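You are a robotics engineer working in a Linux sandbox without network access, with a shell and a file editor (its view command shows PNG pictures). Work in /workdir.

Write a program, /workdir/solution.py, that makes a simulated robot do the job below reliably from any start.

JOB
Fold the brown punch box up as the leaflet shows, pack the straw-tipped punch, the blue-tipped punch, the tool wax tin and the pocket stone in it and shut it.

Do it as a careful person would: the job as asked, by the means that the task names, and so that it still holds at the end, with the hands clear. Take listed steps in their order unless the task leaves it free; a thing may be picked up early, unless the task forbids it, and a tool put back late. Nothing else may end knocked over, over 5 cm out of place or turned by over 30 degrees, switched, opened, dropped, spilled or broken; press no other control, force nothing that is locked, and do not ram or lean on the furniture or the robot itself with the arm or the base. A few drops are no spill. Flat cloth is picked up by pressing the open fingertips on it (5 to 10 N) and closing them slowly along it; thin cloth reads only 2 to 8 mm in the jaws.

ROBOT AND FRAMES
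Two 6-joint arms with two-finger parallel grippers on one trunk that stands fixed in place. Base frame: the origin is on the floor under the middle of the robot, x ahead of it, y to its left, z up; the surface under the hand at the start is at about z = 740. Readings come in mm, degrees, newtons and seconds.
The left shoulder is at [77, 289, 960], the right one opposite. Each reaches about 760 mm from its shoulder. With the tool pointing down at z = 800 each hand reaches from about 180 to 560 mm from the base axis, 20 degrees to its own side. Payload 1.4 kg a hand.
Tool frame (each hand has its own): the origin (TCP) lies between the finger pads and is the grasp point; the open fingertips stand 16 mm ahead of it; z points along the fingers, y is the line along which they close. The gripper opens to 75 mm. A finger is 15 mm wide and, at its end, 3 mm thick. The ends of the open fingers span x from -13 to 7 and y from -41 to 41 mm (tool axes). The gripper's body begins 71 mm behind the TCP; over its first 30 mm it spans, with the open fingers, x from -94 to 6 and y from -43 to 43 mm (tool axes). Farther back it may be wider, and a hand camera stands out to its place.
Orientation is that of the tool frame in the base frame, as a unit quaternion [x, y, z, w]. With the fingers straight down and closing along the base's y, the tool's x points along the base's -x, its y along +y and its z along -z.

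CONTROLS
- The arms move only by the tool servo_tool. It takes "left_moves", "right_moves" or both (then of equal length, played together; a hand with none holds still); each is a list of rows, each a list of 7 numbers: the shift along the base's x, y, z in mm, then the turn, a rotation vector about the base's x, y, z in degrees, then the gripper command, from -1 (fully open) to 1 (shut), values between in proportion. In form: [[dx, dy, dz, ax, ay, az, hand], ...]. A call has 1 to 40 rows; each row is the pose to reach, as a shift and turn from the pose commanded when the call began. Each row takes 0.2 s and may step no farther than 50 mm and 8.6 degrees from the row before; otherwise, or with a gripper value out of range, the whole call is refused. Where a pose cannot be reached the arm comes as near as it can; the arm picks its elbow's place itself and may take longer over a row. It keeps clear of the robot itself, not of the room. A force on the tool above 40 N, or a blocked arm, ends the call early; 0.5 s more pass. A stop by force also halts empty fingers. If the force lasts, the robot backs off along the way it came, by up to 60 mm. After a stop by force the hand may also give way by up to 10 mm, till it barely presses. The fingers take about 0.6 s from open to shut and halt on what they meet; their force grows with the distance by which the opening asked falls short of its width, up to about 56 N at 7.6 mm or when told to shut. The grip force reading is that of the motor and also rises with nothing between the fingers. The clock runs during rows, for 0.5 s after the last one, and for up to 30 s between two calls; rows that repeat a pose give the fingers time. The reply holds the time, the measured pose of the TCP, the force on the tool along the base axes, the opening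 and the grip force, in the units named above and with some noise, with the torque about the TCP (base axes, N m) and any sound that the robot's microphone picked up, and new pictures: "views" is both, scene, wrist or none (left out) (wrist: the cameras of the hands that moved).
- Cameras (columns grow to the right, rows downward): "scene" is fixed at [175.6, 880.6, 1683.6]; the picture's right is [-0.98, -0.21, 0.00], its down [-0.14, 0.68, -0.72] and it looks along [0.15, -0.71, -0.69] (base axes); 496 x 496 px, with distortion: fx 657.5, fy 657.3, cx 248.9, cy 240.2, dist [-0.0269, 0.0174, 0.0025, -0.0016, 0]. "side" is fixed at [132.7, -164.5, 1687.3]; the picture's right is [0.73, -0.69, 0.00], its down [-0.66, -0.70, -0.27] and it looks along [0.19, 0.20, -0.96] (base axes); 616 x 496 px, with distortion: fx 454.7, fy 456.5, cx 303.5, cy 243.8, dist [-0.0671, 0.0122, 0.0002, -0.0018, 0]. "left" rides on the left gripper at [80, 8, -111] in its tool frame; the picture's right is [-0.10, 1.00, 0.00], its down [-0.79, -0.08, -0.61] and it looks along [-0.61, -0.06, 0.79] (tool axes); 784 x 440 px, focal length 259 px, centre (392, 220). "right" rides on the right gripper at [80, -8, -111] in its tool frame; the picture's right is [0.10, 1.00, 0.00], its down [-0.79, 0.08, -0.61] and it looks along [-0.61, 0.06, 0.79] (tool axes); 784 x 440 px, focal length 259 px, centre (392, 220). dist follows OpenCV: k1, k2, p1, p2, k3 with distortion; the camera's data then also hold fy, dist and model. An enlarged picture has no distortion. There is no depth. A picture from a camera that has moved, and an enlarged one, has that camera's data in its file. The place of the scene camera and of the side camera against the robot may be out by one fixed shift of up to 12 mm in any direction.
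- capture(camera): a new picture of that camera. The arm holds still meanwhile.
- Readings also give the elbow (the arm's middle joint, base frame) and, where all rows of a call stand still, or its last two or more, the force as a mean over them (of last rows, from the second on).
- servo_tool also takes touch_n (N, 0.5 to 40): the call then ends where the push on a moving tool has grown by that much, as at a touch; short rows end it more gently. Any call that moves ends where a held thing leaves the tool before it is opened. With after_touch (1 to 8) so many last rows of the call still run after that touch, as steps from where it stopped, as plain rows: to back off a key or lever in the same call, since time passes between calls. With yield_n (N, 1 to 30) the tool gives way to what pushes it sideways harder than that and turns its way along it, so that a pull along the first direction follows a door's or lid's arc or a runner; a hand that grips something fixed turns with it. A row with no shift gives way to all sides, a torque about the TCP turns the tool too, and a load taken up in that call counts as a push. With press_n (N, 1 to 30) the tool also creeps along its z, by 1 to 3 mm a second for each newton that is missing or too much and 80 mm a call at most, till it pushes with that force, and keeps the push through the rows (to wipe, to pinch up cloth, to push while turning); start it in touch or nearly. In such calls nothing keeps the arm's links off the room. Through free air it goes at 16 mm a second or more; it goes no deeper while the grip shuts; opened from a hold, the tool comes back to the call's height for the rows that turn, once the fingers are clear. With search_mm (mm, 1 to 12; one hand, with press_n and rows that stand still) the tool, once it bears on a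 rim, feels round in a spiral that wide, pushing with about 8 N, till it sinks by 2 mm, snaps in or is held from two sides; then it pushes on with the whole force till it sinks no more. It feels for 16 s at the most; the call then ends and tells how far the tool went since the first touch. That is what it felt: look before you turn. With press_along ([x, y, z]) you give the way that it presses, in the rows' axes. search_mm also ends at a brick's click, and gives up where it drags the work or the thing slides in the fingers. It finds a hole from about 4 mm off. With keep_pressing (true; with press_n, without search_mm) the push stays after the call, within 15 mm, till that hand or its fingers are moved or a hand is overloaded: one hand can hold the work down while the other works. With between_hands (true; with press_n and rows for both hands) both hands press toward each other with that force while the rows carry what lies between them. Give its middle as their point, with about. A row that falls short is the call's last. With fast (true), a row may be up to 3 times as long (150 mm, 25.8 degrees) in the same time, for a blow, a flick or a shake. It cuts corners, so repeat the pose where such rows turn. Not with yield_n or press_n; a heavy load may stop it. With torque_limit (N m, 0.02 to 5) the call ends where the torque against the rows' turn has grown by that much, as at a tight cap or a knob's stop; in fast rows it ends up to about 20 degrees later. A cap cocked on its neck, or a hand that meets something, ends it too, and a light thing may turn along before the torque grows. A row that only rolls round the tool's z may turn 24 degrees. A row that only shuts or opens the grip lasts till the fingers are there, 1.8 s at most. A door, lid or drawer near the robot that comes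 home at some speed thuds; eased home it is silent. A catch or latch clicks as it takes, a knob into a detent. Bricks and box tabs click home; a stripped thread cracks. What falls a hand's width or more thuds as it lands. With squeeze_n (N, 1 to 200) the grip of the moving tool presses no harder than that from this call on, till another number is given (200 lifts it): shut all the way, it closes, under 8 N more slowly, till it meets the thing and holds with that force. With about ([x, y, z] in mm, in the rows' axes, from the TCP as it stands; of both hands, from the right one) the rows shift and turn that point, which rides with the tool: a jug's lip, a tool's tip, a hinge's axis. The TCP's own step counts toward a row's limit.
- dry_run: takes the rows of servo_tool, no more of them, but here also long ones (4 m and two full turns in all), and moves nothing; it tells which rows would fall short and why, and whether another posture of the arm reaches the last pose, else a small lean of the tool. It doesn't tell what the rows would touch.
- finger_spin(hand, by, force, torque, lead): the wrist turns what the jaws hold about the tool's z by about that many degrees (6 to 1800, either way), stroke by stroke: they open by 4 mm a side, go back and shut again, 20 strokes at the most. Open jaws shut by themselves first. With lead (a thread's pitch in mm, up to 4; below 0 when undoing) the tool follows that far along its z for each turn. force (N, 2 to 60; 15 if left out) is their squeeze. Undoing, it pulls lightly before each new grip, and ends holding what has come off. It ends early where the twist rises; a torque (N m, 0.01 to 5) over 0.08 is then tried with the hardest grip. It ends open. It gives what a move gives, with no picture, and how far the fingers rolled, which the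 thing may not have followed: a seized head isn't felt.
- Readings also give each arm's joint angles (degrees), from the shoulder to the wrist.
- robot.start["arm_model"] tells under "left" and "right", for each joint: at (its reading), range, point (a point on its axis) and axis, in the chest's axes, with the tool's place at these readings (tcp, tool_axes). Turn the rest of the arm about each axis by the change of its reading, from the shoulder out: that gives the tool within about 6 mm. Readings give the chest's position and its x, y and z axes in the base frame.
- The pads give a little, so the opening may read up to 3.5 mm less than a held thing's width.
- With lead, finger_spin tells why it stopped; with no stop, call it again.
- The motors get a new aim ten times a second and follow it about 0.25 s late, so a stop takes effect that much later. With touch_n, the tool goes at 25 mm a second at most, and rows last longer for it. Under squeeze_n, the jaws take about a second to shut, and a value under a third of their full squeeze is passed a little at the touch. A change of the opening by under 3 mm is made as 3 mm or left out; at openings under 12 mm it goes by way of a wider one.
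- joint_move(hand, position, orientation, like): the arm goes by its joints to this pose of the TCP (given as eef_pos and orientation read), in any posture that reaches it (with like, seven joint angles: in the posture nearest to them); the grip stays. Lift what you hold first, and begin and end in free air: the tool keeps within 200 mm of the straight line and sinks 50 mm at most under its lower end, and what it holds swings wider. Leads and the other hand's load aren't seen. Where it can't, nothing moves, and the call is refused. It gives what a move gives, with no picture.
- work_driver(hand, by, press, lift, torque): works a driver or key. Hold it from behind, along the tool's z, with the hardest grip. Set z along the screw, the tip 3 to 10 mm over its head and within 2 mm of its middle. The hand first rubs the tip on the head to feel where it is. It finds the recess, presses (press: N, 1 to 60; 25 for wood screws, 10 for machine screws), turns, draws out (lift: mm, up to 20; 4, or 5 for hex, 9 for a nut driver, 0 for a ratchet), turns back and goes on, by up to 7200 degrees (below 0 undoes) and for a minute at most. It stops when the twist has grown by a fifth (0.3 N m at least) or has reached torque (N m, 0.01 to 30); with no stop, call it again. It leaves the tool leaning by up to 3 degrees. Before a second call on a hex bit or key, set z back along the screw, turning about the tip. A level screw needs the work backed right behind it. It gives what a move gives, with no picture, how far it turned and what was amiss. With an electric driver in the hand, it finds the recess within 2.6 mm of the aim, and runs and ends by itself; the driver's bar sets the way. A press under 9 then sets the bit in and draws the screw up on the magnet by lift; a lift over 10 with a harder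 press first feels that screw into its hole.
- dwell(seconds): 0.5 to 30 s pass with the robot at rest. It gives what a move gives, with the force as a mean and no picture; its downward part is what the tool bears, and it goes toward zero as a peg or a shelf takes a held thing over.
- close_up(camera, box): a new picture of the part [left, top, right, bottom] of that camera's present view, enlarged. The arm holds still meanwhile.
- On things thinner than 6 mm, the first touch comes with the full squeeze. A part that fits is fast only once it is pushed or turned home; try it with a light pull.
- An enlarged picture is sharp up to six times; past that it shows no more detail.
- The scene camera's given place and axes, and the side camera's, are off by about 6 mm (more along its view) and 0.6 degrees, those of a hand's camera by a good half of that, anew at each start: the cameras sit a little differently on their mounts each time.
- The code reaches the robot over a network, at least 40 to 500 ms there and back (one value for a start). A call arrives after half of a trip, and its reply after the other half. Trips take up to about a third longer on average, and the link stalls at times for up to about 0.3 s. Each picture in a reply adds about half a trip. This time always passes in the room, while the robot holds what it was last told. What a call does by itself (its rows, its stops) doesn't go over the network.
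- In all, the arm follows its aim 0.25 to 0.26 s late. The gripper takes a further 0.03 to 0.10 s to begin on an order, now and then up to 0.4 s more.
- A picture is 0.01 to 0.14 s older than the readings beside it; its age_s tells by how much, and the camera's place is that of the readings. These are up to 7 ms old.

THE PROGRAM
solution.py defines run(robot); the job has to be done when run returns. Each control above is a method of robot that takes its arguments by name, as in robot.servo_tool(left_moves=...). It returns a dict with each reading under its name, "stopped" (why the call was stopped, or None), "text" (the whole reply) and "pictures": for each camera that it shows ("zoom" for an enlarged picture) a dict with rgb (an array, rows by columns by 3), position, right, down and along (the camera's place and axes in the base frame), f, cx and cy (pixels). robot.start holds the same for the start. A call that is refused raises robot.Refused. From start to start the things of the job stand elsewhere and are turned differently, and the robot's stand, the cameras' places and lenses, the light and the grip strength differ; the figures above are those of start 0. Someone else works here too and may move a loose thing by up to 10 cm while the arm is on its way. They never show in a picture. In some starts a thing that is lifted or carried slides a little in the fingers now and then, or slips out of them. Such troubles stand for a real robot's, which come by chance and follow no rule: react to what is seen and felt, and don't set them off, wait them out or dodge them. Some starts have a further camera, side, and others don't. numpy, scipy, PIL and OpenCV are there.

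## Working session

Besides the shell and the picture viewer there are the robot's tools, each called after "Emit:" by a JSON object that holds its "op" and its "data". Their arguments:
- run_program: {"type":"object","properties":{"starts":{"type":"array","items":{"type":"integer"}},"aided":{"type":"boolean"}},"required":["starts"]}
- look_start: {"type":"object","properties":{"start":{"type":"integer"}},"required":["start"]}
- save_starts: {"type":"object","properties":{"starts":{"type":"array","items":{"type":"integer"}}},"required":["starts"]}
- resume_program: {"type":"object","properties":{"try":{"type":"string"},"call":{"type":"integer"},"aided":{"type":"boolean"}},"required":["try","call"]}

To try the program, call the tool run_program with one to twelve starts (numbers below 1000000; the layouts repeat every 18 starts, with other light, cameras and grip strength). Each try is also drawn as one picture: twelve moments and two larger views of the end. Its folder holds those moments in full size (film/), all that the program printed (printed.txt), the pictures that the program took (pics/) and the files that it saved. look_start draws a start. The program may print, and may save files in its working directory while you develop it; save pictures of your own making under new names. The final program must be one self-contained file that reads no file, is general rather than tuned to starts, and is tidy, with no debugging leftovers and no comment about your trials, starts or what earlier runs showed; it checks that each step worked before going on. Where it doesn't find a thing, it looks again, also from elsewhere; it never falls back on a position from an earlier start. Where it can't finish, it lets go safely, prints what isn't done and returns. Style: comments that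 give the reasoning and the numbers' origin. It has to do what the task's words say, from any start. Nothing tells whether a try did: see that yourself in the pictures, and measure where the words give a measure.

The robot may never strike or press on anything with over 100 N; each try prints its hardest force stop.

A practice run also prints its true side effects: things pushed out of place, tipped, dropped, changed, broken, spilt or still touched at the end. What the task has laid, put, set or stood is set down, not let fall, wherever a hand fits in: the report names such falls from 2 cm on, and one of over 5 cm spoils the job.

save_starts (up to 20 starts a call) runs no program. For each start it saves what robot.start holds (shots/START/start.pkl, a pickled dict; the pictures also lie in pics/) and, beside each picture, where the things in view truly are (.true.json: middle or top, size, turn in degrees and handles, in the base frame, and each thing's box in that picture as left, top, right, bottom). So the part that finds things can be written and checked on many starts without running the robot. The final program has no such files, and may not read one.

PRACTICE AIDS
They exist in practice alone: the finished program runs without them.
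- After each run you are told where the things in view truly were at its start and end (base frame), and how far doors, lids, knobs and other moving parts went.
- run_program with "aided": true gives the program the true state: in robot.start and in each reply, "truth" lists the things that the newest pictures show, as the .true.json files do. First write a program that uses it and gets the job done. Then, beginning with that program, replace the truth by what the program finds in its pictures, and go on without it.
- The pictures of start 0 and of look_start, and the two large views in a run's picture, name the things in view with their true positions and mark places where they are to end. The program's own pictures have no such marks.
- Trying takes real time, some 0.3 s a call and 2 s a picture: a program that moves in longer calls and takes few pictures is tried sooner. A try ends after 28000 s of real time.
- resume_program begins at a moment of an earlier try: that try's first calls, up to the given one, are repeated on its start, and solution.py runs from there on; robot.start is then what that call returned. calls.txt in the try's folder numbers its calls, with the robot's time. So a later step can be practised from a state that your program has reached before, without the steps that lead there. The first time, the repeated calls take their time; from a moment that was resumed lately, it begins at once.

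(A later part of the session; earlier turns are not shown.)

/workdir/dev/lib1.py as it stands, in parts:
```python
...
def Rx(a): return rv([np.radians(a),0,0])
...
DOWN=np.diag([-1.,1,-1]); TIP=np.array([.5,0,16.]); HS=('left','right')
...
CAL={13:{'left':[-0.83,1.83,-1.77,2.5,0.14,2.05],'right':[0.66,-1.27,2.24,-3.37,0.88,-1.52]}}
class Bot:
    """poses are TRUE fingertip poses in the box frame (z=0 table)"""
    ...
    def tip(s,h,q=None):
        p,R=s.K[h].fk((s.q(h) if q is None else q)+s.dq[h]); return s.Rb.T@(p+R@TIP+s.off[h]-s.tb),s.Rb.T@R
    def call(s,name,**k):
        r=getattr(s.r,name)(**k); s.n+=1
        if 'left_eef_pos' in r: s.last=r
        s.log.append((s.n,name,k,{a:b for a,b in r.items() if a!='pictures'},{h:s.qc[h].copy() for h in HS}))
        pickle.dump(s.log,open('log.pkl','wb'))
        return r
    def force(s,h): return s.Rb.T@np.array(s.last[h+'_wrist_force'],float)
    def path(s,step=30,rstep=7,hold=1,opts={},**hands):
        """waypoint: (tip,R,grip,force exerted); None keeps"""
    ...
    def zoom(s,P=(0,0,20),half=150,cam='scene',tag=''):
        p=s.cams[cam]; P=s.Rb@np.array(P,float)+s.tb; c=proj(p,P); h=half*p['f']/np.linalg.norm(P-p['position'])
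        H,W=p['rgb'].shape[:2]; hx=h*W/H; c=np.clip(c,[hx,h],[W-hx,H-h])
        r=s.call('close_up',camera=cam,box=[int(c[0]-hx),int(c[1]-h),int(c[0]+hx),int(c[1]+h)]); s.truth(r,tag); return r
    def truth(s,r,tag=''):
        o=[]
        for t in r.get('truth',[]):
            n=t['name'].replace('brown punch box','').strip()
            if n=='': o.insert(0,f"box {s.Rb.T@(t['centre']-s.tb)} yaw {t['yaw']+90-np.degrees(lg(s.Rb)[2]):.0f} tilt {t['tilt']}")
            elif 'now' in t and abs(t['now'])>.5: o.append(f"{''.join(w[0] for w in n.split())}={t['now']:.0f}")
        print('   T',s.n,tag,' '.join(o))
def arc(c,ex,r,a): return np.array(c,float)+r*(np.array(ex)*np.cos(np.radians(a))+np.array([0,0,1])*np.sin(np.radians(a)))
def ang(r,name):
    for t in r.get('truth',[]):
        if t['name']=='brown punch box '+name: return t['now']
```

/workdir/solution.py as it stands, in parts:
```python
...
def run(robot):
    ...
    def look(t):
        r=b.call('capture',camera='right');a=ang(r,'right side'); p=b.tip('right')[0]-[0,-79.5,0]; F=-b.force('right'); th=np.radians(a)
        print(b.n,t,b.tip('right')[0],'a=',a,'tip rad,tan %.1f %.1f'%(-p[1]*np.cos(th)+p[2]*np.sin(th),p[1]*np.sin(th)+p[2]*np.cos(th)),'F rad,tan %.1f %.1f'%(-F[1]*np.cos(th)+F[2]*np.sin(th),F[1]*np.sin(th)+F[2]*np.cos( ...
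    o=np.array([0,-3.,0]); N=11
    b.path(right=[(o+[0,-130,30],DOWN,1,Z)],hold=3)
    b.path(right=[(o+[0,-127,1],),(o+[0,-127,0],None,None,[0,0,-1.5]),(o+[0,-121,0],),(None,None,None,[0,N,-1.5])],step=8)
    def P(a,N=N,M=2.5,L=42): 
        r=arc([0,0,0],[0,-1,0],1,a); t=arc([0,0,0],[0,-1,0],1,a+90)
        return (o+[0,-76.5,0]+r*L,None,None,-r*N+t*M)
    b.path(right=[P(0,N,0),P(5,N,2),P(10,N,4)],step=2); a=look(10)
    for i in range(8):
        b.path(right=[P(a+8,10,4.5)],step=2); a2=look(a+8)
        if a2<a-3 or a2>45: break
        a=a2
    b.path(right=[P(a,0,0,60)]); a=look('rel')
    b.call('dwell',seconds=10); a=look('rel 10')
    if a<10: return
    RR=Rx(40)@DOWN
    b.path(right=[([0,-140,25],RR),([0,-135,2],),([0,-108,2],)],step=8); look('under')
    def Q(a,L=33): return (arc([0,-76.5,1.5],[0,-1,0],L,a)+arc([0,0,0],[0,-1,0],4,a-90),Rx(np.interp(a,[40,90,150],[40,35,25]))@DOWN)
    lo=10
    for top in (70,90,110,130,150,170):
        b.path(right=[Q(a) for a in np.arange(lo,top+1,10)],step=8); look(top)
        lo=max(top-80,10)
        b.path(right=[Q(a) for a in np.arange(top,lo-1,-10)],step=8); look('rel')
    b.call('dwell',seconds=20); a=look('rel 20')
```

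Emit:
{"op": "run_program", "data": {"starts": [13], "aided": true}}

```text
start 13: the program ran to its end; ended at 36 s after 26 calls; force stops 0; side effects: punch box is still touched; picture: runs/014_start13/film.png
truly, at the start (base frame, mm): brown punch box middle [360.0, -50.0, 741.0], turned -93.0 degrees; straw-tipped punch middle [471.0, 128.0, 749.0], turned -31.0 degrees; brown punch box inside top [361.0, -50.0, 743.0], turned -93.0 degrees; blue-tipped punch middle [395.0, 243.0, 748.0], turned -146.0 degrees; tool wax tin middle [406.0, -231.0, 749.0], turned -53.0 degrees; pocket stone middle [499.0, -212.0, 748.0], turned -100.0 degrees; brown punch box right side middle [354.0, -149.0, 741.0], turned to -0.0 degrees (shut 90.0, open 0.0); brown punch box left front ear middle [276.0, 54.0, 741.0], turned to -0.0 degrees (shut 90.0, open 0.0); brown punch box left side middle [365.0, 49.0, 741.0], turned to -0.0 degrees (shut 90.0, open 0.0); brown punch box right back ear middle [440.0, -154.0, 741.0], turned to 0.0 degrees (shut 90.0, open 0.0); brown punch box right front ear middle [265.0, -144.0, 741.0], turned to -0.0 degrees (shut 90.0, open 0.0); brown punch box left back ear middle [451.0, 44.0, 741.0], turned to 0.0 degrees (shut 90.0, open 0.0); brown punch box front wall middle [273.0, -45.0, 741.0], turned to -0.0 degrees (shut 90.0, open 0.0); brown punch box back wall middle [446.0, -55.0, 741.0], turned to -0.0 degrees (shut 90.0, open 0.0); brown punch box wall top middle [247.0, -44.0, 741.0], turned to -0.0 degrees (shut 90.0, open 0.0); brown punch box inner wall middle [222.0, -42.0, 741.0], turned to -0.0 degrees (shut 90.0, open 0.0)
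truly, at the end (base frame, mm): brown punch box middle [360.0, -48.0, 741.0], turned -93.0 degrees; straw-tipped punch middle [471.0, 128.0, 749.0], turned -31.0 degrees; brown punch box inside top [361.0, -48.0, 743.0], turned -93.0 degrees; blue-tipped punch middle [395.0, 243.0, 748.0], turned -146.0 degrees; tool wax tin middle [406.0, -231.0, 749.0], turned -53.0 degrees; pocket stone middle [499.0, -212.0, 748.0], turned -100.0 degrees; brown punch box right side middle [354.0, -147.0, 741.0], turned to 0.0 degrees (shut 90.0, open 0.0); brown punch box left side middle [365.0, 51.0, 741.0], turned to 0.1 degrees (shut 90.0, open 0.0); brown punch box back wall middle [446.0, -53.0, 741.0], turned to 0.1 degrees (shut 90.0, open 0.0); brown punch box front wall middle [273.0, -43.0, 741.0], turned to 0.0 degrees (shut 90.0, open 0.0); brown punch box right back ear middle [440.0, -151.0, 742.0], turned to 0.1 degrees (shut 90.0, open 0.0); brown punch box right front ear middle [265.0, -142.0, 742.0], turned to -0.0 degrees (shut 90.0, open 0.0); brown punch box left back ear middle [451.0, 46.0, 742.0], turned to 0.1 degrees (shut 90.0, open 0.0); brown punch box wall top middle [247.0, -42.0, 742.0], turned to -0.0 degrees (shut 90.0, open 0.0); brown punch box left front ear middle [276.0, 56.0, 742.0], turned to -0.0 degrees (shut 90.0, open 0.0); brown punch box inner wall middle [222.0, -40.0, 742.0], turned to -0.0 degrees (shut 90.0, open 0.0)
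truly, parts that move: brown punch box right side turns from 90 (shut) to 0 (open) degrees: -0 at the start, -0 to 15 on the way, 0 at the end; brown punch box left front ear turns from 90 (shut) to 0 (open) degrees: -0 at the start, -0 to -0 on the way, -0 at the end; brown punch box left side turns from 90 (shut) to 0 (open) degrees: -0 at the start, -0 to 0.1 on the way, 0.1 at the end; brown punch box right back ear turns from 90 (shut) to 0 (open) degrees: 0 at the start, 0 to 0.1 on the way, 0.1 at the end; brown punch box right front ear turns from 90 (shut) to 0 (open) degrees: -0 at the start, -0 to -0 on the way, -0 at the end; brown punch box left back ear turns from 90 (shut) to 0 (open) degrees: 0 at the start, 0 to 0.1 on the way, 0.1 at the end; brown punch box front wall turns from 90 (shut) to 0 (open) degrees: -0 at the start, -0 to -0 on the way, 0 at the end; brown punch box back wall turns from 90 (shut) to 0 (open) degrees: -0 at the start, -0 to 0.1 on the way, 0.1 at the end
6 10 [  -0.2 -118.1    7.5] a= 9.9 tip rad,tan 39.4 0.7 F rad,tan -11.0 3.9
8 17.9 [  -0.2 -117.8    9.2] a= 12.3 tip rad,tan 39.4 0.9 F rad,tan -9.4 4.2
10 20.3 [   0.1 -117.4    9.8] a= 12.9 tip rad,tan 39.1 1.0 F rad,tan -8.5 4.6
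12 20.9 [  -0.  -117.2   10.8] a= 14.4 tip rad,tan 39.2 1.1 F rad,tan -8.6 4.7
14 22.4 [   0.2 -117.    11. ] a= 14.8 tip rad,tan 39.0 1.1 F rad,tan -8.0 5.8
16 22.8 [   0.1 -116.9   11.1] a= 14.8 tip rad,tan 39.0 1.2 F rad,tan -9.2 5.0
18 22.8 [   0.1 -116.8   11.2] a= 14.9 tip rad,tan 38.9 1.3 F rad,tan -9.6 4.9
20 22.9 [   0.2 -116.7   11.2] a= 14.9 tip rad,tan 38.8 1.3 F rad,tan -9.3 4.1
22 22.9 [   0.  -116.4   11.3] a= 15.0 tip rad,tan 38.5 1.4 F rad,tan -8.9 5.2
24 rel [   0.9 -135.1   14.5] a= 0.0 tip rad,tan 55.6 14.5 F rad,tan -0.1 0.3
26 rel 10 [   1.1 -135.1   14.6] a= 0.0 tip rad,tan 55.6 14.6 F rad,tan 0.7 -0.3
```

```bash
cd /workdir; python3 - <<'E'
s=open('solution.py').read()
s=s.replace("P(a+8,10,4.5)","P(a+8,11,6)").replace("range(8)","range(10)")
open('solution.py','w').write(s)
E
```

```text
(no output)
```

Emit:
{"op": "run_program", "data": {"starts": [13], "aided": true}}

```text
start 13: the program ran to its end; ended at 39 s after 30 calls; force stops 0; side effects: punch box is still touched; picture: runs/015_start13/film.png
truly, at the start (base frame, mm): brown punch box middle [360.0, -50.0, 741.0], turned -93.0 degrees; straw-tipped punch middle [471.0, 128.0, 749.0], turned -31.0 degrees; brown punch box inside top [361.0, -50.0, 743.0], turned -93.0 degrees; blue-tipped punch middle [395.0, 243.0, 748.0], turned -146.0 degrees; tool wax tin middle [406.0, -231.0, 749.0], turned -53.0 degrees; pocket stone middle [499.0, -212.0, 748.0], turned -100.0 degrees; brown punch box right side middle [354.0, -149.0, 741.0], turned to -0.0 degrees (shut 90.0, open 0.0); brown punch box left front ear middle [276.0, 54.0, 741.0], turned to -0.0 degrees (shut 90.0, open 0.0); brown punch box left side middle [365.0, 49.0, 741.0], turned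 to -0.0 degrees (shut 90.0, open 0.0); brown punch box right back ear middle [440.0, -154.0, 741.0], turned to 0.0 degrees (shut 90.0, open 0.0); brown punch box right front ear middle [265.0, -144.0, 741.0], turned to -0.0 degrees (shut 90.0, open 0.0); brown punch box left back ear middle [451.0, 44.0, 741.0], turned to 0.0 degrees (shut 90.0, open 0.0); brown punch box front wall middle [273.0, -45.0, 741.0], turned to -0.0 degrees (shut 90.0, open 0.0); brown punch box back wall middle [446.0, -55.0, 741.0], turned to -0.0 degrees (shut 90.0, open 0.0); brown punch box wall top middle [247.0, -44.0, 741.0], turned to -0.0 degrees (shut 90.0, open 0.0); brown punch box inner wall middle [222.0, -42.0, 741.0], turned to -0.0 degrees (shut 90.0, open 0.0)
truly, at the end (base frame, mm): brown punch box middle [360.0, -46.0, 741.0], turned -93.0 degrees; straw-tipped punch middle [471.0, 128.0, 749.0], turned -31.0 degrees; brown punch box inside top [362.0, -46.0, 743.0], turned -93.0 degrees; blue-tipped punch middle [395.0, 243.0, 748.0], turned -146.0 degrees; tool wax tin middle [406.0, -231.0, 749.0], turned -53.0 degrees; pocket stone middle [499.0, -212.0, 748.0], turned -100.0 degrees; brown punch box right side middle [354.0, -144.0, 744.0], turned to 7.4 degrees (shut 90.0, open 0.0); brown punch box left side middle [365.0, 53.0, 741.0], turned to 0.1 degrees (shut 90.0, open 0.0); brown punch box back wall middle [446.0, -50.0, 741.0], turned to 0.1 degrees (shut 90.0, open 0.0); brown punch box front wall middle [273.0, -41.0, 742.0], turned to 0.1 degrees (shut 90.0, open 0.0); brown punch box right back ear middle [440.0, -149.0, 744.0], turned to 0.1 degrees (shut 90.0, open 0.0); brown punch box right front ear middle [265.0, -139.0, 744.0], turned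 to -0.0 degrees (shut 90.0, open 0.0); brown punch box left back ear middle [451.0, 48.0, 742.0], turned to 0.1 degrees (shut 90.0, open 0.0); brown punch box wall top middle [247.0, -39.0, 742.0], turned to -0.0 degrees (shut 90.0, open 0.0); brown punch box left front ear middle [276.0, 58.0, 742.0], turned to -0.0 degrees (shut 90.0, open 0.0); brown punch box inner wall middle [222.0, -38.0, 742.0], turned to -0.0 degrees (shut 90.0, open 0.0)
truly, parts that move: brown punch box right side turns from 90 (shut) to 0 (open) degrees: -0 at the start, -0 to 21.9 on the way, 7.4 at the end; brown punch box left front ear turns from 90 (shut) to 0 (open) degrees: -0 at the start, -0 to -0 on the way, -0 at the end; brown punch box left side turns from 90 (shut) to 0 (open) degrees: -0 at the start, -0 to 0.1 on the way, 0.1 at the end; brown punch box right back ear turns from 90 (shut) to 0 (open) degrees: 0 at the start, 0 to 0.1 on the way, 0.1 at the end; brown punch box right front ear turns from 90 (shut) to 0 (open) degrees: -0 at the start, -0 to -0 on the way, -0 at the end; brown punch box left back ear turns from 90 (shut) to 0 (open) degrees: 0 at the start, 0 to 0.1 on the way, 0.1 at the end; brown punch box front wall turns from 90 (shut) to 0 (open) degrees: -0 at the start, -0 to 0.1 on the way, 0.1 at the end; brown punch box back wall turns from 90 (shut) to 0 (open) degrees: -0 at the start, -0 to 0.1 on the way, 0.1 at the end
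6 10 [  -0.3 -118.1    6.7] a= 8.7 tip rad,tan 39.2 0.8 F rad,tan -8.6 3.3
8 16.7 [  -0.1 -116.2   10. ] a= 13.0 tip rad,tan 38.1 1.5 F rad,tan -9.7 4.3
10 21.0 [  -0.4 -115.    11.9] a= 15.8 tip rad,tan 37.4 1.8 F rad,tan -9.3 5.0
12 23.8 [  -0.3 -114.1   14.2] a= 18.7 tip rad,tan 37.4 2.4 F rad,tan -10.5 5.2
14 26.7 [  -0.2 -113.3   15.7] a= 21.0 tip rad,tan 37.2 2.6 F rad,tan -10.9 6.2
16 29.0 [  -0.2 -113.    16.1] a= 21.5 tip rad,tan 37.1 2.7 F rad,tan -10.3 4.6
18 29.5 [  -0.1 -112.9   16.2] a= 21.6 tip rad,tan 37.0 2.8 F rad,tan -9.9 4.9
20 29.6 [  -0.2 -112.2   16.3] a= 21.6 tip rad,tan 36.4 3.1 F rad,tan -10.1 4.7
22 29.6 [  -0.1 -112.1   16.4] a= 21.7 tip rad,tan 36.3 3.2 F rad,tan -9.6 4.5
24 29.7 [  -0.1 -112.    16.5] a= 21.8 tip rad,tan 36.3 3.2 F rad,tan -9.0 4.4
26 29.8 [   0.  -111.8   16.5] a= 21.9 tip rad,tan 36.1 3.2 F rad,tan -9.2 3.6
28 rel [   2.8 -132.4   21.1] a= 7.4 tip rad,tan 55.2 14.1 F rad,tan 0.5 -0.4
30 rel 10 [   2.6 -132.7   21.2] a= 7.4 tip rad,tan 55.4 14.2 F rad,tan -0.1 0.7
```

```bash
cd /workdir; python3 - <<'E'
s=open('solution.py').read()
a=s.index("    b.path(right=[P(0,N,0)"); e=s.index("    b.call('dwell',seconds=10)")
s=s[:a]+"""    b.path(left=[(None,None,None,[0,-5,-22])])
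    b.path(right=[P(0,N,0),P(5,N,3),P(10,N,5),P(20,N,6.5)],step=2); a=look(20)
    b.path(right=[P(30,N,6.5)],step=2); a=look(30)
    b.path(right=[P(40,10,6.5)],step=2); a=look(40)
    b.path(right=[P(50,9,6.5)],step=2); a=look(50)
    b.path(right=[P(a,0,0,60)],left=[(None,None,None,[0,0,-20])]); a=look('rel')
"""+s[e:]
s=s.replace("[0,10,","[0,30,")
s=s.replace("""Rx(np.interp(a,[40,90,150],[40,35,25]))@DOWN)""","""Rx(np.interp(a,[40,90,150],[40,35,25]))@DOWN,None,arc([0,0,0],[0,-1,0],F,a+90))""").replace("def Q(a,L=33)","def Q(a,F=0,L=33)").replace("[Q(a) for a in np.arange(lo,top+1,10)]","[Q(a,6) for a in np.arange(lo,top+1,10)]").replace("top-80","top-50")
open('solution.py','w').write(s)
E
```

```text
(no output)
```

Emit:
{"op": "run_program", "data": {"starts": [13], "aided": true}}

```text
start 13: the program ran to its end; ended at 34 s after 17 calls; force stops 0; side effects: punch box is still touched; picture: runs/016_start13/film.png
truly, at the start (base frame, mm): brown punch box middle [360.0, -50.0, 741.0], turned -93.0 degrees; straw-tipped punch middle [471.0, 128.0, 749.0], turned -31.0 degrees; brown punch box inside top [361.0, -50.0, 743.0], turned -93.0 degrees; blue-tipped punch middle [395.0, 243.0, 748.0], turned -146.0 degrees; tool wax tin middle [406.0, -231.0, 749.0], turned -53.0 degrees; pocket stone middle [499.0, -212.0, 748.0], turned -100.0 degrees; brown punch box right side middle [354.0, -149.0, 741.0], turned to -0.0 degrees (shut 90.0, open 0.0); brown punch box left front ear middle [276.0, 54.0, 741.0], turned to -0.0 degrees (shut 90.0, open 0.0); brown punch box left side middle [365.0, 49.0, 741.0], turned to -0.0 degrees (shut 90.0, open 0.0); brown punch box right back ear middle [440.0, -154.0, 741.0], turned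 to 0.0 degrees (shut 90.0, open 0.0); brown punch box right front ear middle [265.0, -144.0, 741.0], turned to -0.0 degrees (shut 90.0, open 0.0); brown punch box left back ear middle [451.0, 44.0, 741.0], turned to 0.0 degrees (shut 90.0, open 0.0); brown punch box front wall middle [273.0, -45.0, 741.0], turned to -0.0 degrees (shut 90.0, open 0.0); brown punch box back wall middle [446.0, -55.0, 741.0], turned to -0.0 degrees (shut 90.0, open 0.0); brown punch box wall top middle [247.0, -44.0, 741.0], turned to -0.0 degrees (shut 90.0, open 0.0); brown punch box inner wall middle [222.0, -42.0, 741.0], turned to -0.0 degrees (shut 90.0, open 0.0)
truly, at the end (base frame, mm): brown punch box middle [360.0, -50.0, 741.0], turned -93.0 degrees; straw-tipped punch middle [471.0, 128.0, 749.0], turned -31.0 degrees; brown punch box inside top [361.0, -50.0, 743.0], turned -93.0 degrees; blue-tipped punch middle [395.0, 243.0, 748.0], turned -146.0 degrees; tool wax tin middle [406.0, -231.0, 749.0], turned -53.0 degrees; pocket stone middle [499.0, -212.0, 748.0], turned -100.0 degrees; brown punch box right side middle [354.0, -148.0, 744.0], turned to 6.5 degrees (shut 90.0, open 0.0); brown punch box left side middle [365.0, 49.0, 741.0], turned to 0.1 degrees (shut 90.0, open 0.0); brown punch box right back ear middle [440.0, -153.0, 744.0], turned to 0.1 degrees (shut 90.0, open 0.0); brown punch box back wall middle [446.0, -54.0, 741.0], turned to 0.1 degrees (shut 90.0, open 0.0); brown punch box front wall middle [273.0, -45.0, 742.0], turned to 0.0 degrees (shut 90.0, open 0.0); brown punch box right front ear middle [265.0, -143.0, 744.0], turned to -0.0 degrees (shut 90.0, open 0.0); brown punch box left back ear middle [451.0, 44.0, 742.0], turned to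 0.1 degrees (shut 90.0, open 0.0); brown punch box left front ear middle [276.0, 54.0, 742.0], turned to 0.0 degrees (shut 90.0, open 0.0); brown punch box wall top middle [247.0, -43.0, 742.0], turned to -0.0 degrees (shut 90.0, open 0.0); brown punch box inner wall middle [222.0, -42.0, 742.0], turned to -0.0 degrees (shut 90.0, open 0.0)
truly, parts that move: brown punch box right side turns from 90 (shut) to 0 (open) degrees: -0 at the start, -0 to 24.2 on the way, 6.5 at the end; brown punch box left front ear turns from 90 (shut) to 0 (open) degrees: -0 at the start, -0 to -0 on the way, 0 at the end; brown punch box left side turns from 90 (shut) to 0 (open) degrees: -0 at the start, -0 to 0.1 on the way, 0.1 at the end; brown punch box right back ear turns from 90 (shut) to 0 (open) degrees: 0 at the start, 0 to 0.1 on the way, 0.1 at the end; brown punch box right front ear turns from 90 (shut) to 0 (open) degrees: -0 at the start, -0 to -0 on the way, -0 at the end; brown punch box left back ear turns from 90 (shut) to 0 (open) degrees: 0 at the start, 0 to 0.1 on the way, 0.1 at the end; brown punch box front wall turns from 90 (shut) to 0 (open) degrees: -0 at the start, -0 to -0 on the way, 0 at the end; brown punch box back wall turns from 90 (shut) to 0 (open) degrees: -0 at the start, -0 to 0.1 on the way, 0.1 at the end
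7 20 [  -0.5 -117.    12.3] a= 16.5 tip rad,tan 39.4 1.1 F rad,tan -10.8 5.2
9 30 [  -0.7 -115.    18.2] a= 24.2 tip rad,tan 39.8 2.0 F rad,tan -11.0 5.6
11 40 [  9.3 -52.8  34.2] a= 6.4 tip rad,tan -22.7 37.0 F rad,tan 0.1 0.4
13 50 [ 11.7 -49.7  35.9] a= 6.4 tip rad,tan -25.6 39.0 F rad,tan 0.3 1.3
15 rel [   3.2 -136.4    9.1] a= 6.4 tip rad,tan 57.6 2.7 F rad,tan -0.2 -0.7
17 rel 10 [   2.9 -136.7    8.9] a= 6.5 tip rad,tan 57.8 2.4 F rad,tan 0.7 -0.9
```

```bash
cd /workdir; cat > solution.py <<'E'
import sys; sys.path.insert(0,'/workdir/dev')
from lib1 import *
Z=np.zeros(3); UP=np.array([0,0,1.])
def side(b,h,N,pad,M=6.5,lean=0):
    g='left' if h=='right' else 'right'; s=1 if h=='left' else -1; out=np.array([0,s,0.]); H=out*76.5
    RL=Rx(30*s)@DOWN
    b.path(**{h:[(out*160+UP*100,DOWN,-1 if pad else 1,Z)]})
    b.path(**{g:[(-out*40+UP*100,RL,1,Z),(-out*40+UP*15,),(-out*40+UP*2,),(None,None,None,-UP*24)]})
    def pose(p,a):
        R=Rx(s*(lean*a-(4 if pad else 0)))@DOWN
        return (p-R@np.array([0,s*37.5,0]) if pad else p+out*3),R
    def look(t):
        r=b.call('capture',camera=h);a=ang(r,h+' side'); p,R=b.tip(h); p=(p+R@np.array([0,s*37.5,0]) if pad else p-out*3)-H; F=-b.force(h)
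        rr=arc(Z,out,1,a); tt=arc(Z,out,1,a+90)
        print(b.n,t,p,'a=',a,'tip rad,tan %.1f %.1f'%(p@rr,p@tt),'F rad,tan %.1f %.1f'%(F@rr,F@tt)); return a
    def W(p,F=Z,a=0): return (*pose(p,a),None,F)
    b.path(**{h:[W(out*130+UP*30)]},hold=3)
    b.path(**{h:[W(out*127+UP),W(out*127,-1.5*UP),W(out*121,-1.5*UP),W(out*121,-1.5*UP-N*out)],g:[(None,)]*3+[(None,None,None,-UP*24+out*N*.5)]},step=8)
    def P(a,N=N,M=M,L=42): 
        r=arc(Z,out,1,a); t=arc(Z,out,1,a+90)
        return W(H+r*L,-r*N+t*M,a)
    b.path(**{h:[P(0,N,0),P(5,N,3),P(10,N,5),P(20)]},step=2); a=look(20)
    for t in (30,40,50):
        b.path(**{h:[P(t)]},step=2); a2=look(t)
        if a2<a: break
        a=a2
    b.path(**{h:[P(a,0,0,60)],g:[(None,None,None,-UP*15)]}); a=look('rel')
    b.path(**{h:[W(out*140+UP*100)]})
    return a
def run(robot):
    b=Bot(robot,CAL[13]); b.off['left'][2]=4.5
    side(b,'right',11,True)
    b.path(left=[([0,40,100],None,None,Z)])
    side(b,'left',17,False,M=7.5)
E
```

```text
(no output)
```

Emit:
{"op": "run_program", "data": {"starts": [13], "aided": true}}

```text
start 13: the program ran to its end; ended at 46 s after 27 calls; force stops 0; side effects: punch box is still touched; picture: runs/017_start13/film.png
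truly, at the start (base frame, mm): brown punch box middle [360.0, -50.0, 741.0], turned -93.0 degrees; straw-tipped punch middle [471.0, 128.0, 749.0], turned -31.0 degrees; brown punch box inside top [361.0, -50.0, 743.0], turned -93.0 degrees; blue-tipped punch middle [395.0, 243.0, 748.0], turned -146.0 degrees; tool wax tin middle [406.0, -231.0, 749.0], turned -53.0 degrees; pocket stone middle [499.0, -212.0, 748.0], turned -100.0 degrees; brown punch box right side middle [354.0, -149.0, 741.0], turned to -0.0 degrees (shut 90.0, open 0.0); brown punch box left front ear middle [276.0, 54.0, 741.0], turned to -0.0 degrees (shut 90.0, open 0.0); brown punch box left side middle [365.0, 49.0, 741.0], turned to -0.0 degrees (shut 90.0, open 0.0); brown punch box right back ear middle [440.0, -154.0, 741.0], turned to 0.0 degrees (shut 90.0, open 0.0); brown punch box right front ear middle [265.0, -144.0, 741.0], turned to -0.0 degrees (shut 90.0, open 0.0); brown punch box left back ear middle [451.0, 44.0, 741.0], turned to 0.0 degrees (shut 90.0, open 0.0); brown punch box front wall middle [273.0, -45.0, 741.0], turned to -0.0 degrees (shut 90.0, open 0.0); brown punch box back wall middle [446.0, -55.0, 741.0], turned to -0.0 degrees (shut 90.0, open 0.0); brown punch box wall top middle [247.0, -44.0, 741.0], turned to -0.0 degrees (shut 90.0, open 0.0); brown punch box inner wall middle [222.0, -42.0, 741.0], turned to -0.0 degrees (shut 90.0, open 0.0)
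truly, at the end (base frame, mm): brown punch box middle [357.0, -46.0, 741.0], turned -93.0 degrees; straw-tipped punch middle [471.0, 128.0, 749.0], turned -31.0 degrees; brown punch box inside top [358.0, -46.0, 743.0], turned -93.0 degrees; blue-tipped punch middle [395.0, 243.0, 748.0], turned -146.0 degrees; tool wax tin middle [406.0, -231.0, 749.0], turned -53.0 degrees; pocket stone middle [499.0, -212.0, 748.0], turned -100.0 degrees; brown punch box right side middle [351.0, -145.0, 742.0], turned to 1.9 degrees (shut 90.0, open 0.0); brown punch box right back ear middle [437.0, -150.0, 742.0], turned to 0.1 degrees (shut 90.0, open 0.0); brown punch box back wall middle [443.0, -51.0, 741.0], turned to 0.1 degrees (shut 90.0, open 0.0); brown punch box front wall middle [270.0, -41.0, 742.0], turned to 0.1 degrees (shut 90.0, open 0.0); brown punch box right front ear middle [262.0, -139.0, 742.0], turned to -0.0 degrees (shut 90.0, open 0.0); brown punch box left side middle [363.0, 53.0, 746.0], turned to 10.2 degrees (shut 90.0, open 0.0); brown punch box wall top middle [244.0, -39.0, 742.0], turned to 0.0 degrees (shut 90.0, open 0.0); brown punch box left back ear middle [449.0, 47.0, 745.0], turned to 0.1 degrees (shut 90.0, open 0.0); brown punch box left front ear middle [274.0, 58.0, 746.0], turned to -0.0 degrees (shut 90.0, open 0.0); brown punch box inner wall middle [219.0, -38.0, 742.0], turned to 0.0 degrees (shut 90.0, open 0.0)
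truly, parts that move: brown punch box right side turns from 90 (shut) to 0 (open) degrees: -0 at the start, -0 to 14.7 on the way, 1.9 at the end; brown punch box left front ear turns from 90 (shut) to 0 (open) degrees: -0 at the start, -0 to -0 on the way, -0 at the end; brown punch box left side turns from 90 (shut) to 0 (open) degrees: -0 at the start, -0 to 29.6 on the way, 10.2 at the end; brown punch box right back ear turns from 90 (shut) to 0 (open) degrees: 0 at the start, 0 to 0.1 on the way, 0.1 at the end; brown punch box right front ear turns from 90 (shut) to 0 (open) degrees: -0 at the start, -0 to -0 on the way, -0 at the end; brown punch box left back ear turns from 90 (shut) to 0 (open) degrees: 0 at the start, 0 to 0.1 on the way, 0.1 at the end; brown punch box front wall turns from 90 (shut) to 0 (open) degrees: -0 at the start, -0 to 0.1 on the way, 0.1 at the end; brown punch box back wall turns from 90 (shut) to 0 (open) degrees: -0 at the start, -0 to 0.1 on the way, 0.1 at the end
6 20 [  0.7 -38.6  11.7] a= 14.7 tip rad,tan 40.3 1.5 F rad,tan -11.0 7.7
8 30 [ 9.9 29.8 26.6] a= 1.8 tip rad,tan -29.0 27.5 F rad,tan 0.6 -0.2
10 rel [ -1.1 -57.   14.5] a= 1.8 tip rad,tan 57.4 12.7 F rad,tan 0.1 -0.2
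18 20 [ 1.8 36.4 14.1] a= 17.0 tip rad,tan 39.0 2.9 F rad,tan -17.2 5.1
20 30 [ 1.9 35.4 16.1] a= 20.0 tip rad,tan 38.8 3.1 F rad,tan -15.8 5.7
22 40 [ 1.5 34.1 19.3] a= 24.9 tip rad,tan 39.0 3.2 F rad,tan -16.7 4.8
24 50 [ 1.1 32.5 22.3] a= 29.6 tip rad,tan 39.3 3.4 F rad,tan -17.0 3.7
26 rel [ 0.1 50.4 27.4] a= 10.2 tip rad,tan 54.5 18.1 F rad,tan 0.8 0.4
```

```bash
cd /workdir; cat > solution.py <<'E'
import sys; sys.path.insert(0,'/workdir/dev')
from lib1 import *
Z=np.zeros(3); UP=np.array([0,0,1.]); V=np.array([0,1.,0])
def run(robot):
    b=Bot(robot,CAL[13]); b.off['left'][2]=4.5
    def look(t,h='left',cam='right'):
        r=b.call('capture',camera=cam); print(b.n,t,b.tip(h)[0],b.force(h),end=' '); b.truth(r); return ang(r,'right side')
    b.path(right=[([0,-110,100],Rx(20)@DOWN,1),([0,-110,15],),([0,-110,2],),(None,None,None,-20*UP)],left=[([0,135,100],DOWN,1),([0,133,30],)])
    N=8
    b.path(left=[([0,130,1],),([0,130,0],None,None,-1.5*UP),([0,124,0],),(None,None,None,-1.5*UP-N*V)],step=8)
    def P(a,N=N,M=2,L=196): 
        r=arc(Z,V,1,a); t=arc(Z,V,1,a+90)
        return (-76.5*V+r*L+3*V,Rx(a*.4)@DOWN,None,-r*N+t*M)
    b.path(left=[P(0,N,0),P(1,N,1),P(3)],step=2); look(3)
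    for a in (10,20,30,40):
        b.path(left=[P(a-5),P(a)],step=6); look(a)
    b.path(left=[P(a,N,1) for a in (35,30,25)],step=6); look(25)
    b.path(left=[P(25,0,0,225)]); look('rel')
    b.call('dwell',seconds=10); look('rel')
    b.path(right=[(None,None,None,Z),([0,-112,10],),([0,-125,25],),([0,-150,40],)],step=5); look('down')
    b.zoom()
    b.path(left=[([0,100,130],Rx(-35)@DOWN),([0,20,15],),([0,20,2],),(None,None,None,-25*UP)])
    RR=Rx(50)@DOWN
    b.path(right=[([0,-145,25],RR),([0,-135,2],),([0,-108,2],)],step=8); look('under','right')
    def Q(a,F=0,L=33): return (arc([0,-76.5,1.5],-V,L,a)+arc(Z,-V,3,a-90),Rx(np.interp(a,[40,90,150],[50,40,20]))@DOWN,None,arc(Z,-V,F,a+90))
    lo=20
    for top in (60,90,120,150,170):
        b.path(right=[Q(a,6+top/30) for a in np.arange(lo,top+1,10)],step=8); look(top,'right')
        if top==90: b.call('dwell',seconds=10); look(top,'right')
        lo=max(top-60,20)
        b.path(right=[Q(a) for a in np.arange(top,lo-1,-10)],step=8); look('rel','right')
    b.call('dwell',seconds=20); look('rel 20','right'); b.zoom()
E
```

```text
(no output)
```

Emit:
{"op": "run_program", "data": {"starts": [13], "aided": true}}

```text
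start 13: the program ran to its end; ended at 111 s after 49 calls; force stops 0; side effects: punch box is still touched; picture: runs/018_start13/film.png
truly, at the start (base frame, mm): brown punch box middle [360.0, -50.0, 741.0], turned -93.0 degrees; straw-tipped punch middle [471.0, 128.0, 749.0], turned -31.0 degrees; brown punch box inside top [361.0, -50.0, 743.0], turned -93.0 degrees; blue-tipped punch middle [395.0, 243.0, 748.0], turned -146.0 degrees; tool wax tin middle [406.0, -231.0, 749.0], turned -53.0 degrees; pocket stone middle [499.0, -212.0, 748.0], turned -100.0 degrees; brown punch box right side middle [354.0, -149.0, 741.0], turned to -0.0 degrees (shut 90.0, open 0.0); brown punch box left front ear middle [276.0, 54.0, 741.0], turned to -0.0 degrees (shut 90.0, open 0.0); brown punch box left side middle [365.0, 49.0, 741.0], turned to -0.0 degrees (shut 90.0, open 0.0); brown punch box right back ear middle [440.0, -154.0, 741.0], turned to 0.0 degrees (shut 90.0, open 0.0); brown punch box right front ear middle [265.0, -144.0, 741.0], turned to -0.0 degrees (shut 90.0, open 0.0); brown punch box left back ear middle [451.0, 44.0, 741.0], turned to 0.0 degrees (shut 90.0, open 0.0); brown punch box front wall middle [273.0, -45.0, 741.0], turned to -0.0 degrees (shut 90.0, open 0.0); brown punch box back wall middle [446.0, -55.0, 741.0], turned to -0.0 degrees (shut 90.0, open 0.0); brown punch box wall top middle [247.0, -44.0, 741.0], turned to -0.0 degrees (shut 90.0, open 0.0); brown punch box inner wall middle [222.0, -42.0, 741.0], turned to -0.0 degrees (shut 90.0, open 0.0)
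truly, at the end (base frame, mm): brown punch box middle [360.0, -50.0, 741.0], turned -93.0 degrees; straw-tipped punch middle [471.0, 128.0, 749.0], turned -31.0 degrees; brown punch box inside top [361.0, -50.0, 743.0], turned -93.0 degrees; blue-tipped punch middle [395.0, 243.0, 748.0], turned -146.0 degrees; tool wax tin middle [406.0, -231.0, 749.0], turned -53.0 degrees; pocket stone middle [499.0, -212.0, 748.0], turned -100.0 degrees; brown punch box right side middle [354.0, -146.0, 753.0], turned to 29.1 degrees (shut 90.0, open 0.0); brown punch box left side middle [365.0, 49.0, 742.0], turned to 0.2 degrees (shut 90.0, open 0.0); brown punch box back wall middle [446.0, -55.0, 741.0], turned to 0.1 degrees (shut 90.0, open 0.0); brown punch box front wall middle [273.0, -45.0, 742.0], turned to 0.1 degrees (shut 90.0, open 0.0); brown punch box right back ear middle [440.0, -151.0, 752.0], turned to 0.3 degrees (shut 90.0, open 0.0); brown punch box right front ear middle [265.0, -141.0, 753.0], turned to 0.2 degrees (shut 90.0, open 0.0); brown punch box left back ear middle [451.0, 44.0, 742.0], turned to 0.1 degrees (shut 90.0, open 0.0); brown punch box left front ear middle [276.0, 54.0, 742.0], turned to -0.0 degrees (shut 90.0, open 0.0); brown punch box wall top middle [247.0, -44.0, 742.0], turned to -0.0 degrees (shut 90.0, open 0.0); brown punch box inner wall middle [222.0, -42.0, 742.0], turned to -0.0 degrees (shut 90.0, open 0.0)
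truly, parts that move: brown punch box right side turns from 90 (shut) to 0 (open) degrees: -0 at the start, -0.1 to 82.7 on the way, 29.1 at the end; brown punch box left front ear turns from 90 (shut) to 0 (open) degrees: -0 at the start, -0.2 to -0 on the way, -0 at the end; brown punch box left side turns from 90 (shut) to 0 (open) degrees: -0 at the start, -0 to 6.2 on the way, 0.2 at the end; brown punch box right back ear turns from 90 (shut) to 0 (open) degrees: 0 at the start, 0 to 0.3 on the way, 0.3 at the end; brown punch box right front ear turns from 90 (shut) to 0 (open) degrees: -0 at the start, -0 to 0.2 on the way, 0.2 at the end; brown punch box left back ear turns from 90 (shut) to 0 (open) degrees: 0 at the start, -0.1 to 0.1 on the way, 0.1 at the end; brown punch box front wall turns from 90 (shut) to 0 (open) degrees: -0 at the start, -0 to 0.1 on the way, 0.1 at the end; brown punch box back wall turns from 90 (shut) to 0 (open) degrees: -0 at the start, -0 to 4.8 on the way, 0.1 at the end
4 3 [  1.7 116.7   9. ] [ 1.4  8.6 -1. ]    T 4  box [0.4 0.1 4. ] yaw 0 tilt 2 rs=2 ls=2 bw=1
6 10 [  1.8 114.1  32.6] [0.3 7.7 0. ]    T 6  box [ 0.5 -0.9 12. ] yaw 0 tilt 8 rs=8 ls=4 bw=2
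8 20 [  1.8 104.7  68. ] [-1.2  7.5  1.1]    T 8  box [ 0.6 -3.9 26. ] yaw 0 tilt 18 rs=18 ls=6 bw=5
10 30 [ 3.  52.7 95.8] [-1.4 -0.1 -0.5]    T 10  box [0.4 0.1 4. ] yaw 0 tilt 2 rs=2 rlw=1
12 40 [  8.1  26.1 115. ] [-1.7  1.9 -1.1]    T 12  box [0.4 0.1 4. ] yaw 0 tilt 2 rs=2 rlw=1
14 25 [ 7.5 54.5 77. ] [ 1.7 -1.7  0.2]    T 14  box [0.4 0.1 4. ] yaw 0 tilt 2 rs=2 rlw=1
16 rel [ -0.9 127.9  93.1] [ 0.7 -1.5 -0.6]    T 16  box [0.4 0.1 4. ] yaw 0 tilt 2 rs=2 rlw=1
18 rel [ -0.8 128.1  93.1] [ 1.2 -1.8 -0.5]    T 18  box [0.4 0.1 4. ] yaw 0 tilt 2 rs=2 rlw=1
20 down [ -0.8 128.2  93.2] [ 0.7 -1.1 -0.9]    T 20  box [0.4 0.1 1. ] yaw 0 tilt 0 rs=5 rlw=1
   T 21  box [0.4 0.1 1. ] yaw 0 tilt 0 rs=5 rlw=1
24 under [   0.9 -118.1    1.9] [ 0.1 -7.4  2.8]    T 24  box [0.4 0.1 1. ] yaw 0 tilt 0 rs=5
26 60 [ -0.7 -80.   46.9] [ 0.9 -2.6 -0.7]    T 26  box [0.4 0.1 1. ] yaw 0 tilt 0 rs=52
28 rel [  -0.3 -105.5   14.9] [-0.5  0.6  1.7]    T 28  box [0.4 0.1 1. ] yaw 0 tilt 0 rs=19
30 90 [ -3.2 -53.9  51.1] [ 0.6  0.7 -0.9]    T 30  box [0.4 0.1 1. ] yaw 0 tilt 0 rs=29
32 90 [ -3.  -53.8  51.3] [-0.3 -0.  -0.3]    T 32  box [0.4 0.1 1. ] yaw 0 tilt 0 rs=29
34 rel [  -1.2 -105.1   18.1] [-1.7  0.7  0.6]    T 34  box [0.4 0.1 1. ] yaw 0 tilt 0 rs=25
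36 120 [  2.7 -39.3  36.8] [-3.9 -0.3  0.7]    T 36  box [0.4 0.1 1. ] yaw 0 tilt 0 rs=29
38 rel [ -1.3 -94.9  29.3] [-1.3  0.1  1.5]    T 38  box [0.4 0.1 1. ] yaw 0 tilt 0 rs=29
40 150 [  0.6 -39.4  10.3] [-0.8 -1.   0.3]    T 40  box [0.4 0.1 1. ] yaw 0 tilt 0 rs=29
42 rel [  1.1 -77.4  37.1] [-0.1 -0.1  0.3]    T 42  box [0.4 0.1 1. ] yaw 0 tilt 0 rs=29
44 170 [  0.9 -45.7   2.6] [0.3 0.2 5.4]    T 44  box [0.4 0.1 1. ] yaw 0 tilt 0 rs=29
46 rel [ -1.5 -67.9  32.2] [ 0.9  0.7 -0.4]    T 46  box [0.4 0.1 1. ] yaw 0 tilt 0 rs=29
48 rel 20 [ -1.3 -68.1  32.5] [ 1.6 -0.2  0. ]    T 48  box [0.4 0.1 1. ] yaw 0 tilt 0 rs=29
   T 49  box [0.4 0.1 1. ] yaw 0 tilt 0 rs=29
```

```bash
cd /workdir; python3 - <<'E'
s=open('solution.py').read()
s=s.replace("[Q(a,6+top/30) for","[Q(a,3.5) for").replace("L=33","L=28").replace("(60,90,120,150,170)","(45,70,95,120,145,170)").replace("top-60,20","top-100,5").replace("top==90","top==95").replace("lo=20","lo=10")
s=s.replace("for a in (10,20,30,40):","for a in (10,20,30):").replace("    b.path(left=[P(a,N,1) for a in (35,30,25)],step=6); look(25)\n","").replace("    b.call('dwell',seconds=10); look('rel')\n","")
s=s.replace("b.path(right=[Q(a) for a in np.arange(top,lo-1,-10)],step=8)","b.path(right=[Q(a,0,33) for a in np.arange(top,4,-10)],step=12)").replace("lo=max(top-100,5)","lo=10")
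open('solution.py','w').write(s)
E
```

```text
(no output)
```

Emit:
{"op": "run_program", "data": {"starts": [13], "aided": true}}

```text
start 13: the program ran to its end; ended at 104 s after 47 calls; force stops 0; side effects: punch box is still touched; picture: runs/019_start13/film.png
truly, at the start (base frame, mm): brown punch box middle [360.0, -50.0, 741.0], turned -93.0 degrees; straw-tipped punch middle [471.0, 128.0, 749.0], turned -31.0 degrees; brown punch box inside top [361.0, -50.0, 743.0], turned -93.0 degrees; blue-tipped punch middle [395.0, 243.0, 748.0], turned -146.0 degrees; tool wax tin middle [406.0, -231.0, 749.0], turned -53.0 degrees; pocket stone middle [499.0, -212.0, 748.0], turned -100.0 degrees; brown punch box right side middle [354.0, -149.0, 741.0], turned to -0.0 degrees (shut 90.0, open 0.0); brown punch box left front ear middle [276.0, 54.0, 741.0], turned to -0.0 degrees (shut 90.0, open 0.0); brown punch box left side middle [365.0, 49.0, 741.0], turned to -0.0 degrees (shut 90.0, open 0.0); brown punch box right back ear middle [440.0, -154.0, 741.0], turned to 0.0 degrees (shut 90.0, open 0.0); brown punch box right front ear middle [265.0, -144.0, 741.0], turned to -0.0 degrees (shut 90.0, open 0.0); brown punch box left back ear middle [451.0, 44.0, 741.0], turned to 0.0 degrees (shut 90.0, open 0.0); brown punch box front wall middle [273.0, -45.0, 741.0], turned to -0.0 degrees (shut 90.0, open 0.0); brown punch box back wall middle [446.0, -55.0, 741.0], turned to -0.0 degrees (shut 90.0, open 0.0); brown punch box wall top middle [247.0, -44.0, 741.0], turned to -0.0 degrees (shut 90.0, open 0.0); brown punch box inner wall middle [222.0, -42.0, 741.0], turned to -0.0 degrees (shut 90.0, open 0.0)
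truly, at the end (base frame, mm): brown punch box middle [360.0, -49.0, 741.0], turned -93.0 degrees; straw-tipped punch middle [471.0, 128.0, 749.0], turned -31.0 degrees; brown punch box inside top [361.0, -49.0, 743.0], turned -93.0 degrees; blue-tipped punch middle [395.0, 243.0, 748.0], turned -146.0 degrees; tool wax tin middle [407.0, -218.0, 749.0], turned -54.0 degrees; pocket stone middle [499.0, -212.0, 748.0], turned -100.0 degrees; brown punch box right side middle [355.0, -140.0, 759.0], turned to 49.6 degrees (shut 90.0, open 0.0); brown punch box left side middle [365.0, 50.0, 742.0], turned to 0.5 degrees (shut 90.0, open 0.0); brown punch box right back ear middle [441.0, -145.0, 759.0], turned to 0.2 degrees (shut 90.0, open 0.0); brown punch box right front ear middle [266.0, -135.0, 759.0], turned to 0.2 degrees (shut 90.0, open 0.0); brown punch box back wall middle [446.0, -54.0, 741.0], turned to 0.1 degrees (shut 90.0, open 0.0); brown punch box front wall middle [273.0, -44.0, 742.0], turned to 0.1 degrees (shut 90.0, open 0.0); brown punch box left back ear middle [451.0, 45.0, 742.0], turned to 0.1 degrees (shut 90.0, open 0.0); brown punch box left front ear middle [276.0, 55.0, 742.0], turned to -0.0 degrees (shut 90.0, open 0.0); brown punch box wall top middle [247.0, -43.0, 742.0], turned to -0.0 degrees (shut 90.0, open 0.0); brown punch box inner wall middle [222.0, -41.0, 742.0], turned to -0.0 degrees (shut 90.0, open 0.0)
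truly, parts that move: brown punch box right side turns from 90 (shut) to 0 (open) degrees: -0 at the start, -0.1 to 91.3 on the way, 49.6 at the end; brown punch box left front ear turns from 90 (shut) to 0 (open) degrees: -0 at the start, -0.1 to -0 on the way, -0 at the end; brown punch box left side turns from 90 (shut) to 0 (open) degrees: -0 at the start, -0 to 6.1 on the way, 0.5 at the end; brown punch box right back ear turns from 90 (shut) to 0 (open) degrees: 0 at the start, 0 to 0.3 on the way, 0.2 at the end; brown punch box right front ear turns from 90 (shut) to 0 (open) degrees: -0 at the start, -0 to 0.2 on the way, 0.2 at the end; brown punch box left back ear turns from 90 (shut) to 0 (open) degrees: 0 at the start, -0.1 to 0.1 on the way, 0.1 at the end; brown punch box front wall turns from 90 (shut) to 0 (open) degrees: -0 at the start, -0 to 0.2 on the way, 0.1 at the end; brown punch box back wall turns from 90 (shut) to 0 (open) degrees: -0 at the start, -0 to 7.7 on the way, 0.1 at the end
4 3 [  1.8 117.    9.5] [-0.1  7.5 -0.3]    T 4  box [0.4 0.1 4. ] yaw 0 tilt 2 rs=2 ls=2 bw=1
6 10 [  1.7 114.4  31.5] [-0.6  9.5 -0.2]    T 6  box [ 0.5 -0.9 12. ] yaw 0 tilt 8 rs=8 ls=4 bw=2
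8 20 [  1.5 105.9  65. ] [-0.9  8.3 -0.3]    T 8  box [ 0.6 -3.9 25. ] yaw 0 tilt 18 rs=17 ls=6 bw=5
10 30 [ 1.2 90.  99.8] [-1.9  8.2  1.7]    T 10  box [ -0. -10.  39.] yaw 0 tilt 29 rs=28 ls=6 bw=8 rlw=3
12 rel [ -3.8 130.7  94.2] [ 1.6 -2.1  0.3]    T 12  box [0.4 0.1 5. ] yaw 0 tilt 3 rs=2 rlw=2
14 down [ -3.9 130.8  94.1] [ 1.8 -1.5  0.3]    T 14  box [0.4 0.1 1. ] yaw 0 tilt 0 rs=7 rlw=2
   T 15  box [0.4 0.1 1. ] yaw 0 tilt 0 rs=7 rlw=2
18 under [   1.  -117.5    2.4] [-0.3 -6.8  3.3]    T 18  box [0.4 0.1 1. ] yaw 0 tilt 0 rs=8
20 45 [   0.9 -113.1   14.7] [-0.1 -9.4  0.6]    T 20  box [0.4 0.1 1. ] yaw 0 tilt 0 rs=24
22 rel [   0.2 -114.9    1.7] [-2.5 -3.3  2.8]    T 22  box [0.4 0.1 1. ] yaw 0 tilt 0 rs=11
24 70 [ -0.2 -92.9  25.9] [ 3.2 -5.7 -2.3]    T 24  box [0.4 0.1 1. ] yaw 0 tilt 0 rs=58
26 rel [  -1.8 -109.2    3.6] [-1.5  0.3  1.4]    T 26  box [0.4 0.1 1. ] yaw 0 tilt 0 rs=27
28 95 [ -1.5 -87.5  21.8] [ 0.4 -5.  -1.1]    T 28  box [0.4 0.1 1. ] yaw 0 tilt 0 rs=64
30 95 [ -1.7 -87.1  21.9] [-0.  -5.  -2.3]    T 30  box [0.4 1.1 1. ] yaw 0 tilt 0 rs=64
32 rel [  -1.1 -109.7    1.9] [-1.7 -0.3  0.2]    T 32  box [0.4 1.1 1. ] yaw 0 tilt 0 rs=36
34 120 [ -1.1 -81.3  16.6] [-1.4 -6.2  0. ]    T 34  box [0.4 1.1 1. ] yaw 0 tilt 0 rs=75
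36 rel [  -2.1 -109.1    4.1] [-1.   0.   1.9]    T 36  box [0.4 1.1 1. ] yaw 0 tilt 0 rs=40
38 145 [ -0.8 -77.2  14.3] [-0.8 -7.6  1.7]    T 38  box [0.4 1.1 1. ] yaw 0 tilt 0 rs=88
40 rel [  -2.1 -108.9    1.5] [-1.4  0.  -0.1]    T 40  box [0.4 1.1 1. ] yaw 0 tilt 0 rs=46
42 170 [ -3.7 -76.9   1.4] [ 0.4 -6.6  2.7]    T 42  box [0.4 1.1 1. ] yaw 0 tilt 0 rs=91
44 rel [  -3.2 -108.5    4.7] [-1.   2.1  0.9]    T 44  box [0.4 1.1 1. ] yaw 0 tilt 0 rs=50
46 rel 20 [  -2.  -108.3    4.8] [-0.4 -0.4  1.6]    T 46  box [0.4 1.1 1. ] yaw 0 tilt 0 rs=50
   T 47  box [0.4 1.1 1. ] yaw 0 tilt 0 rs=50
```

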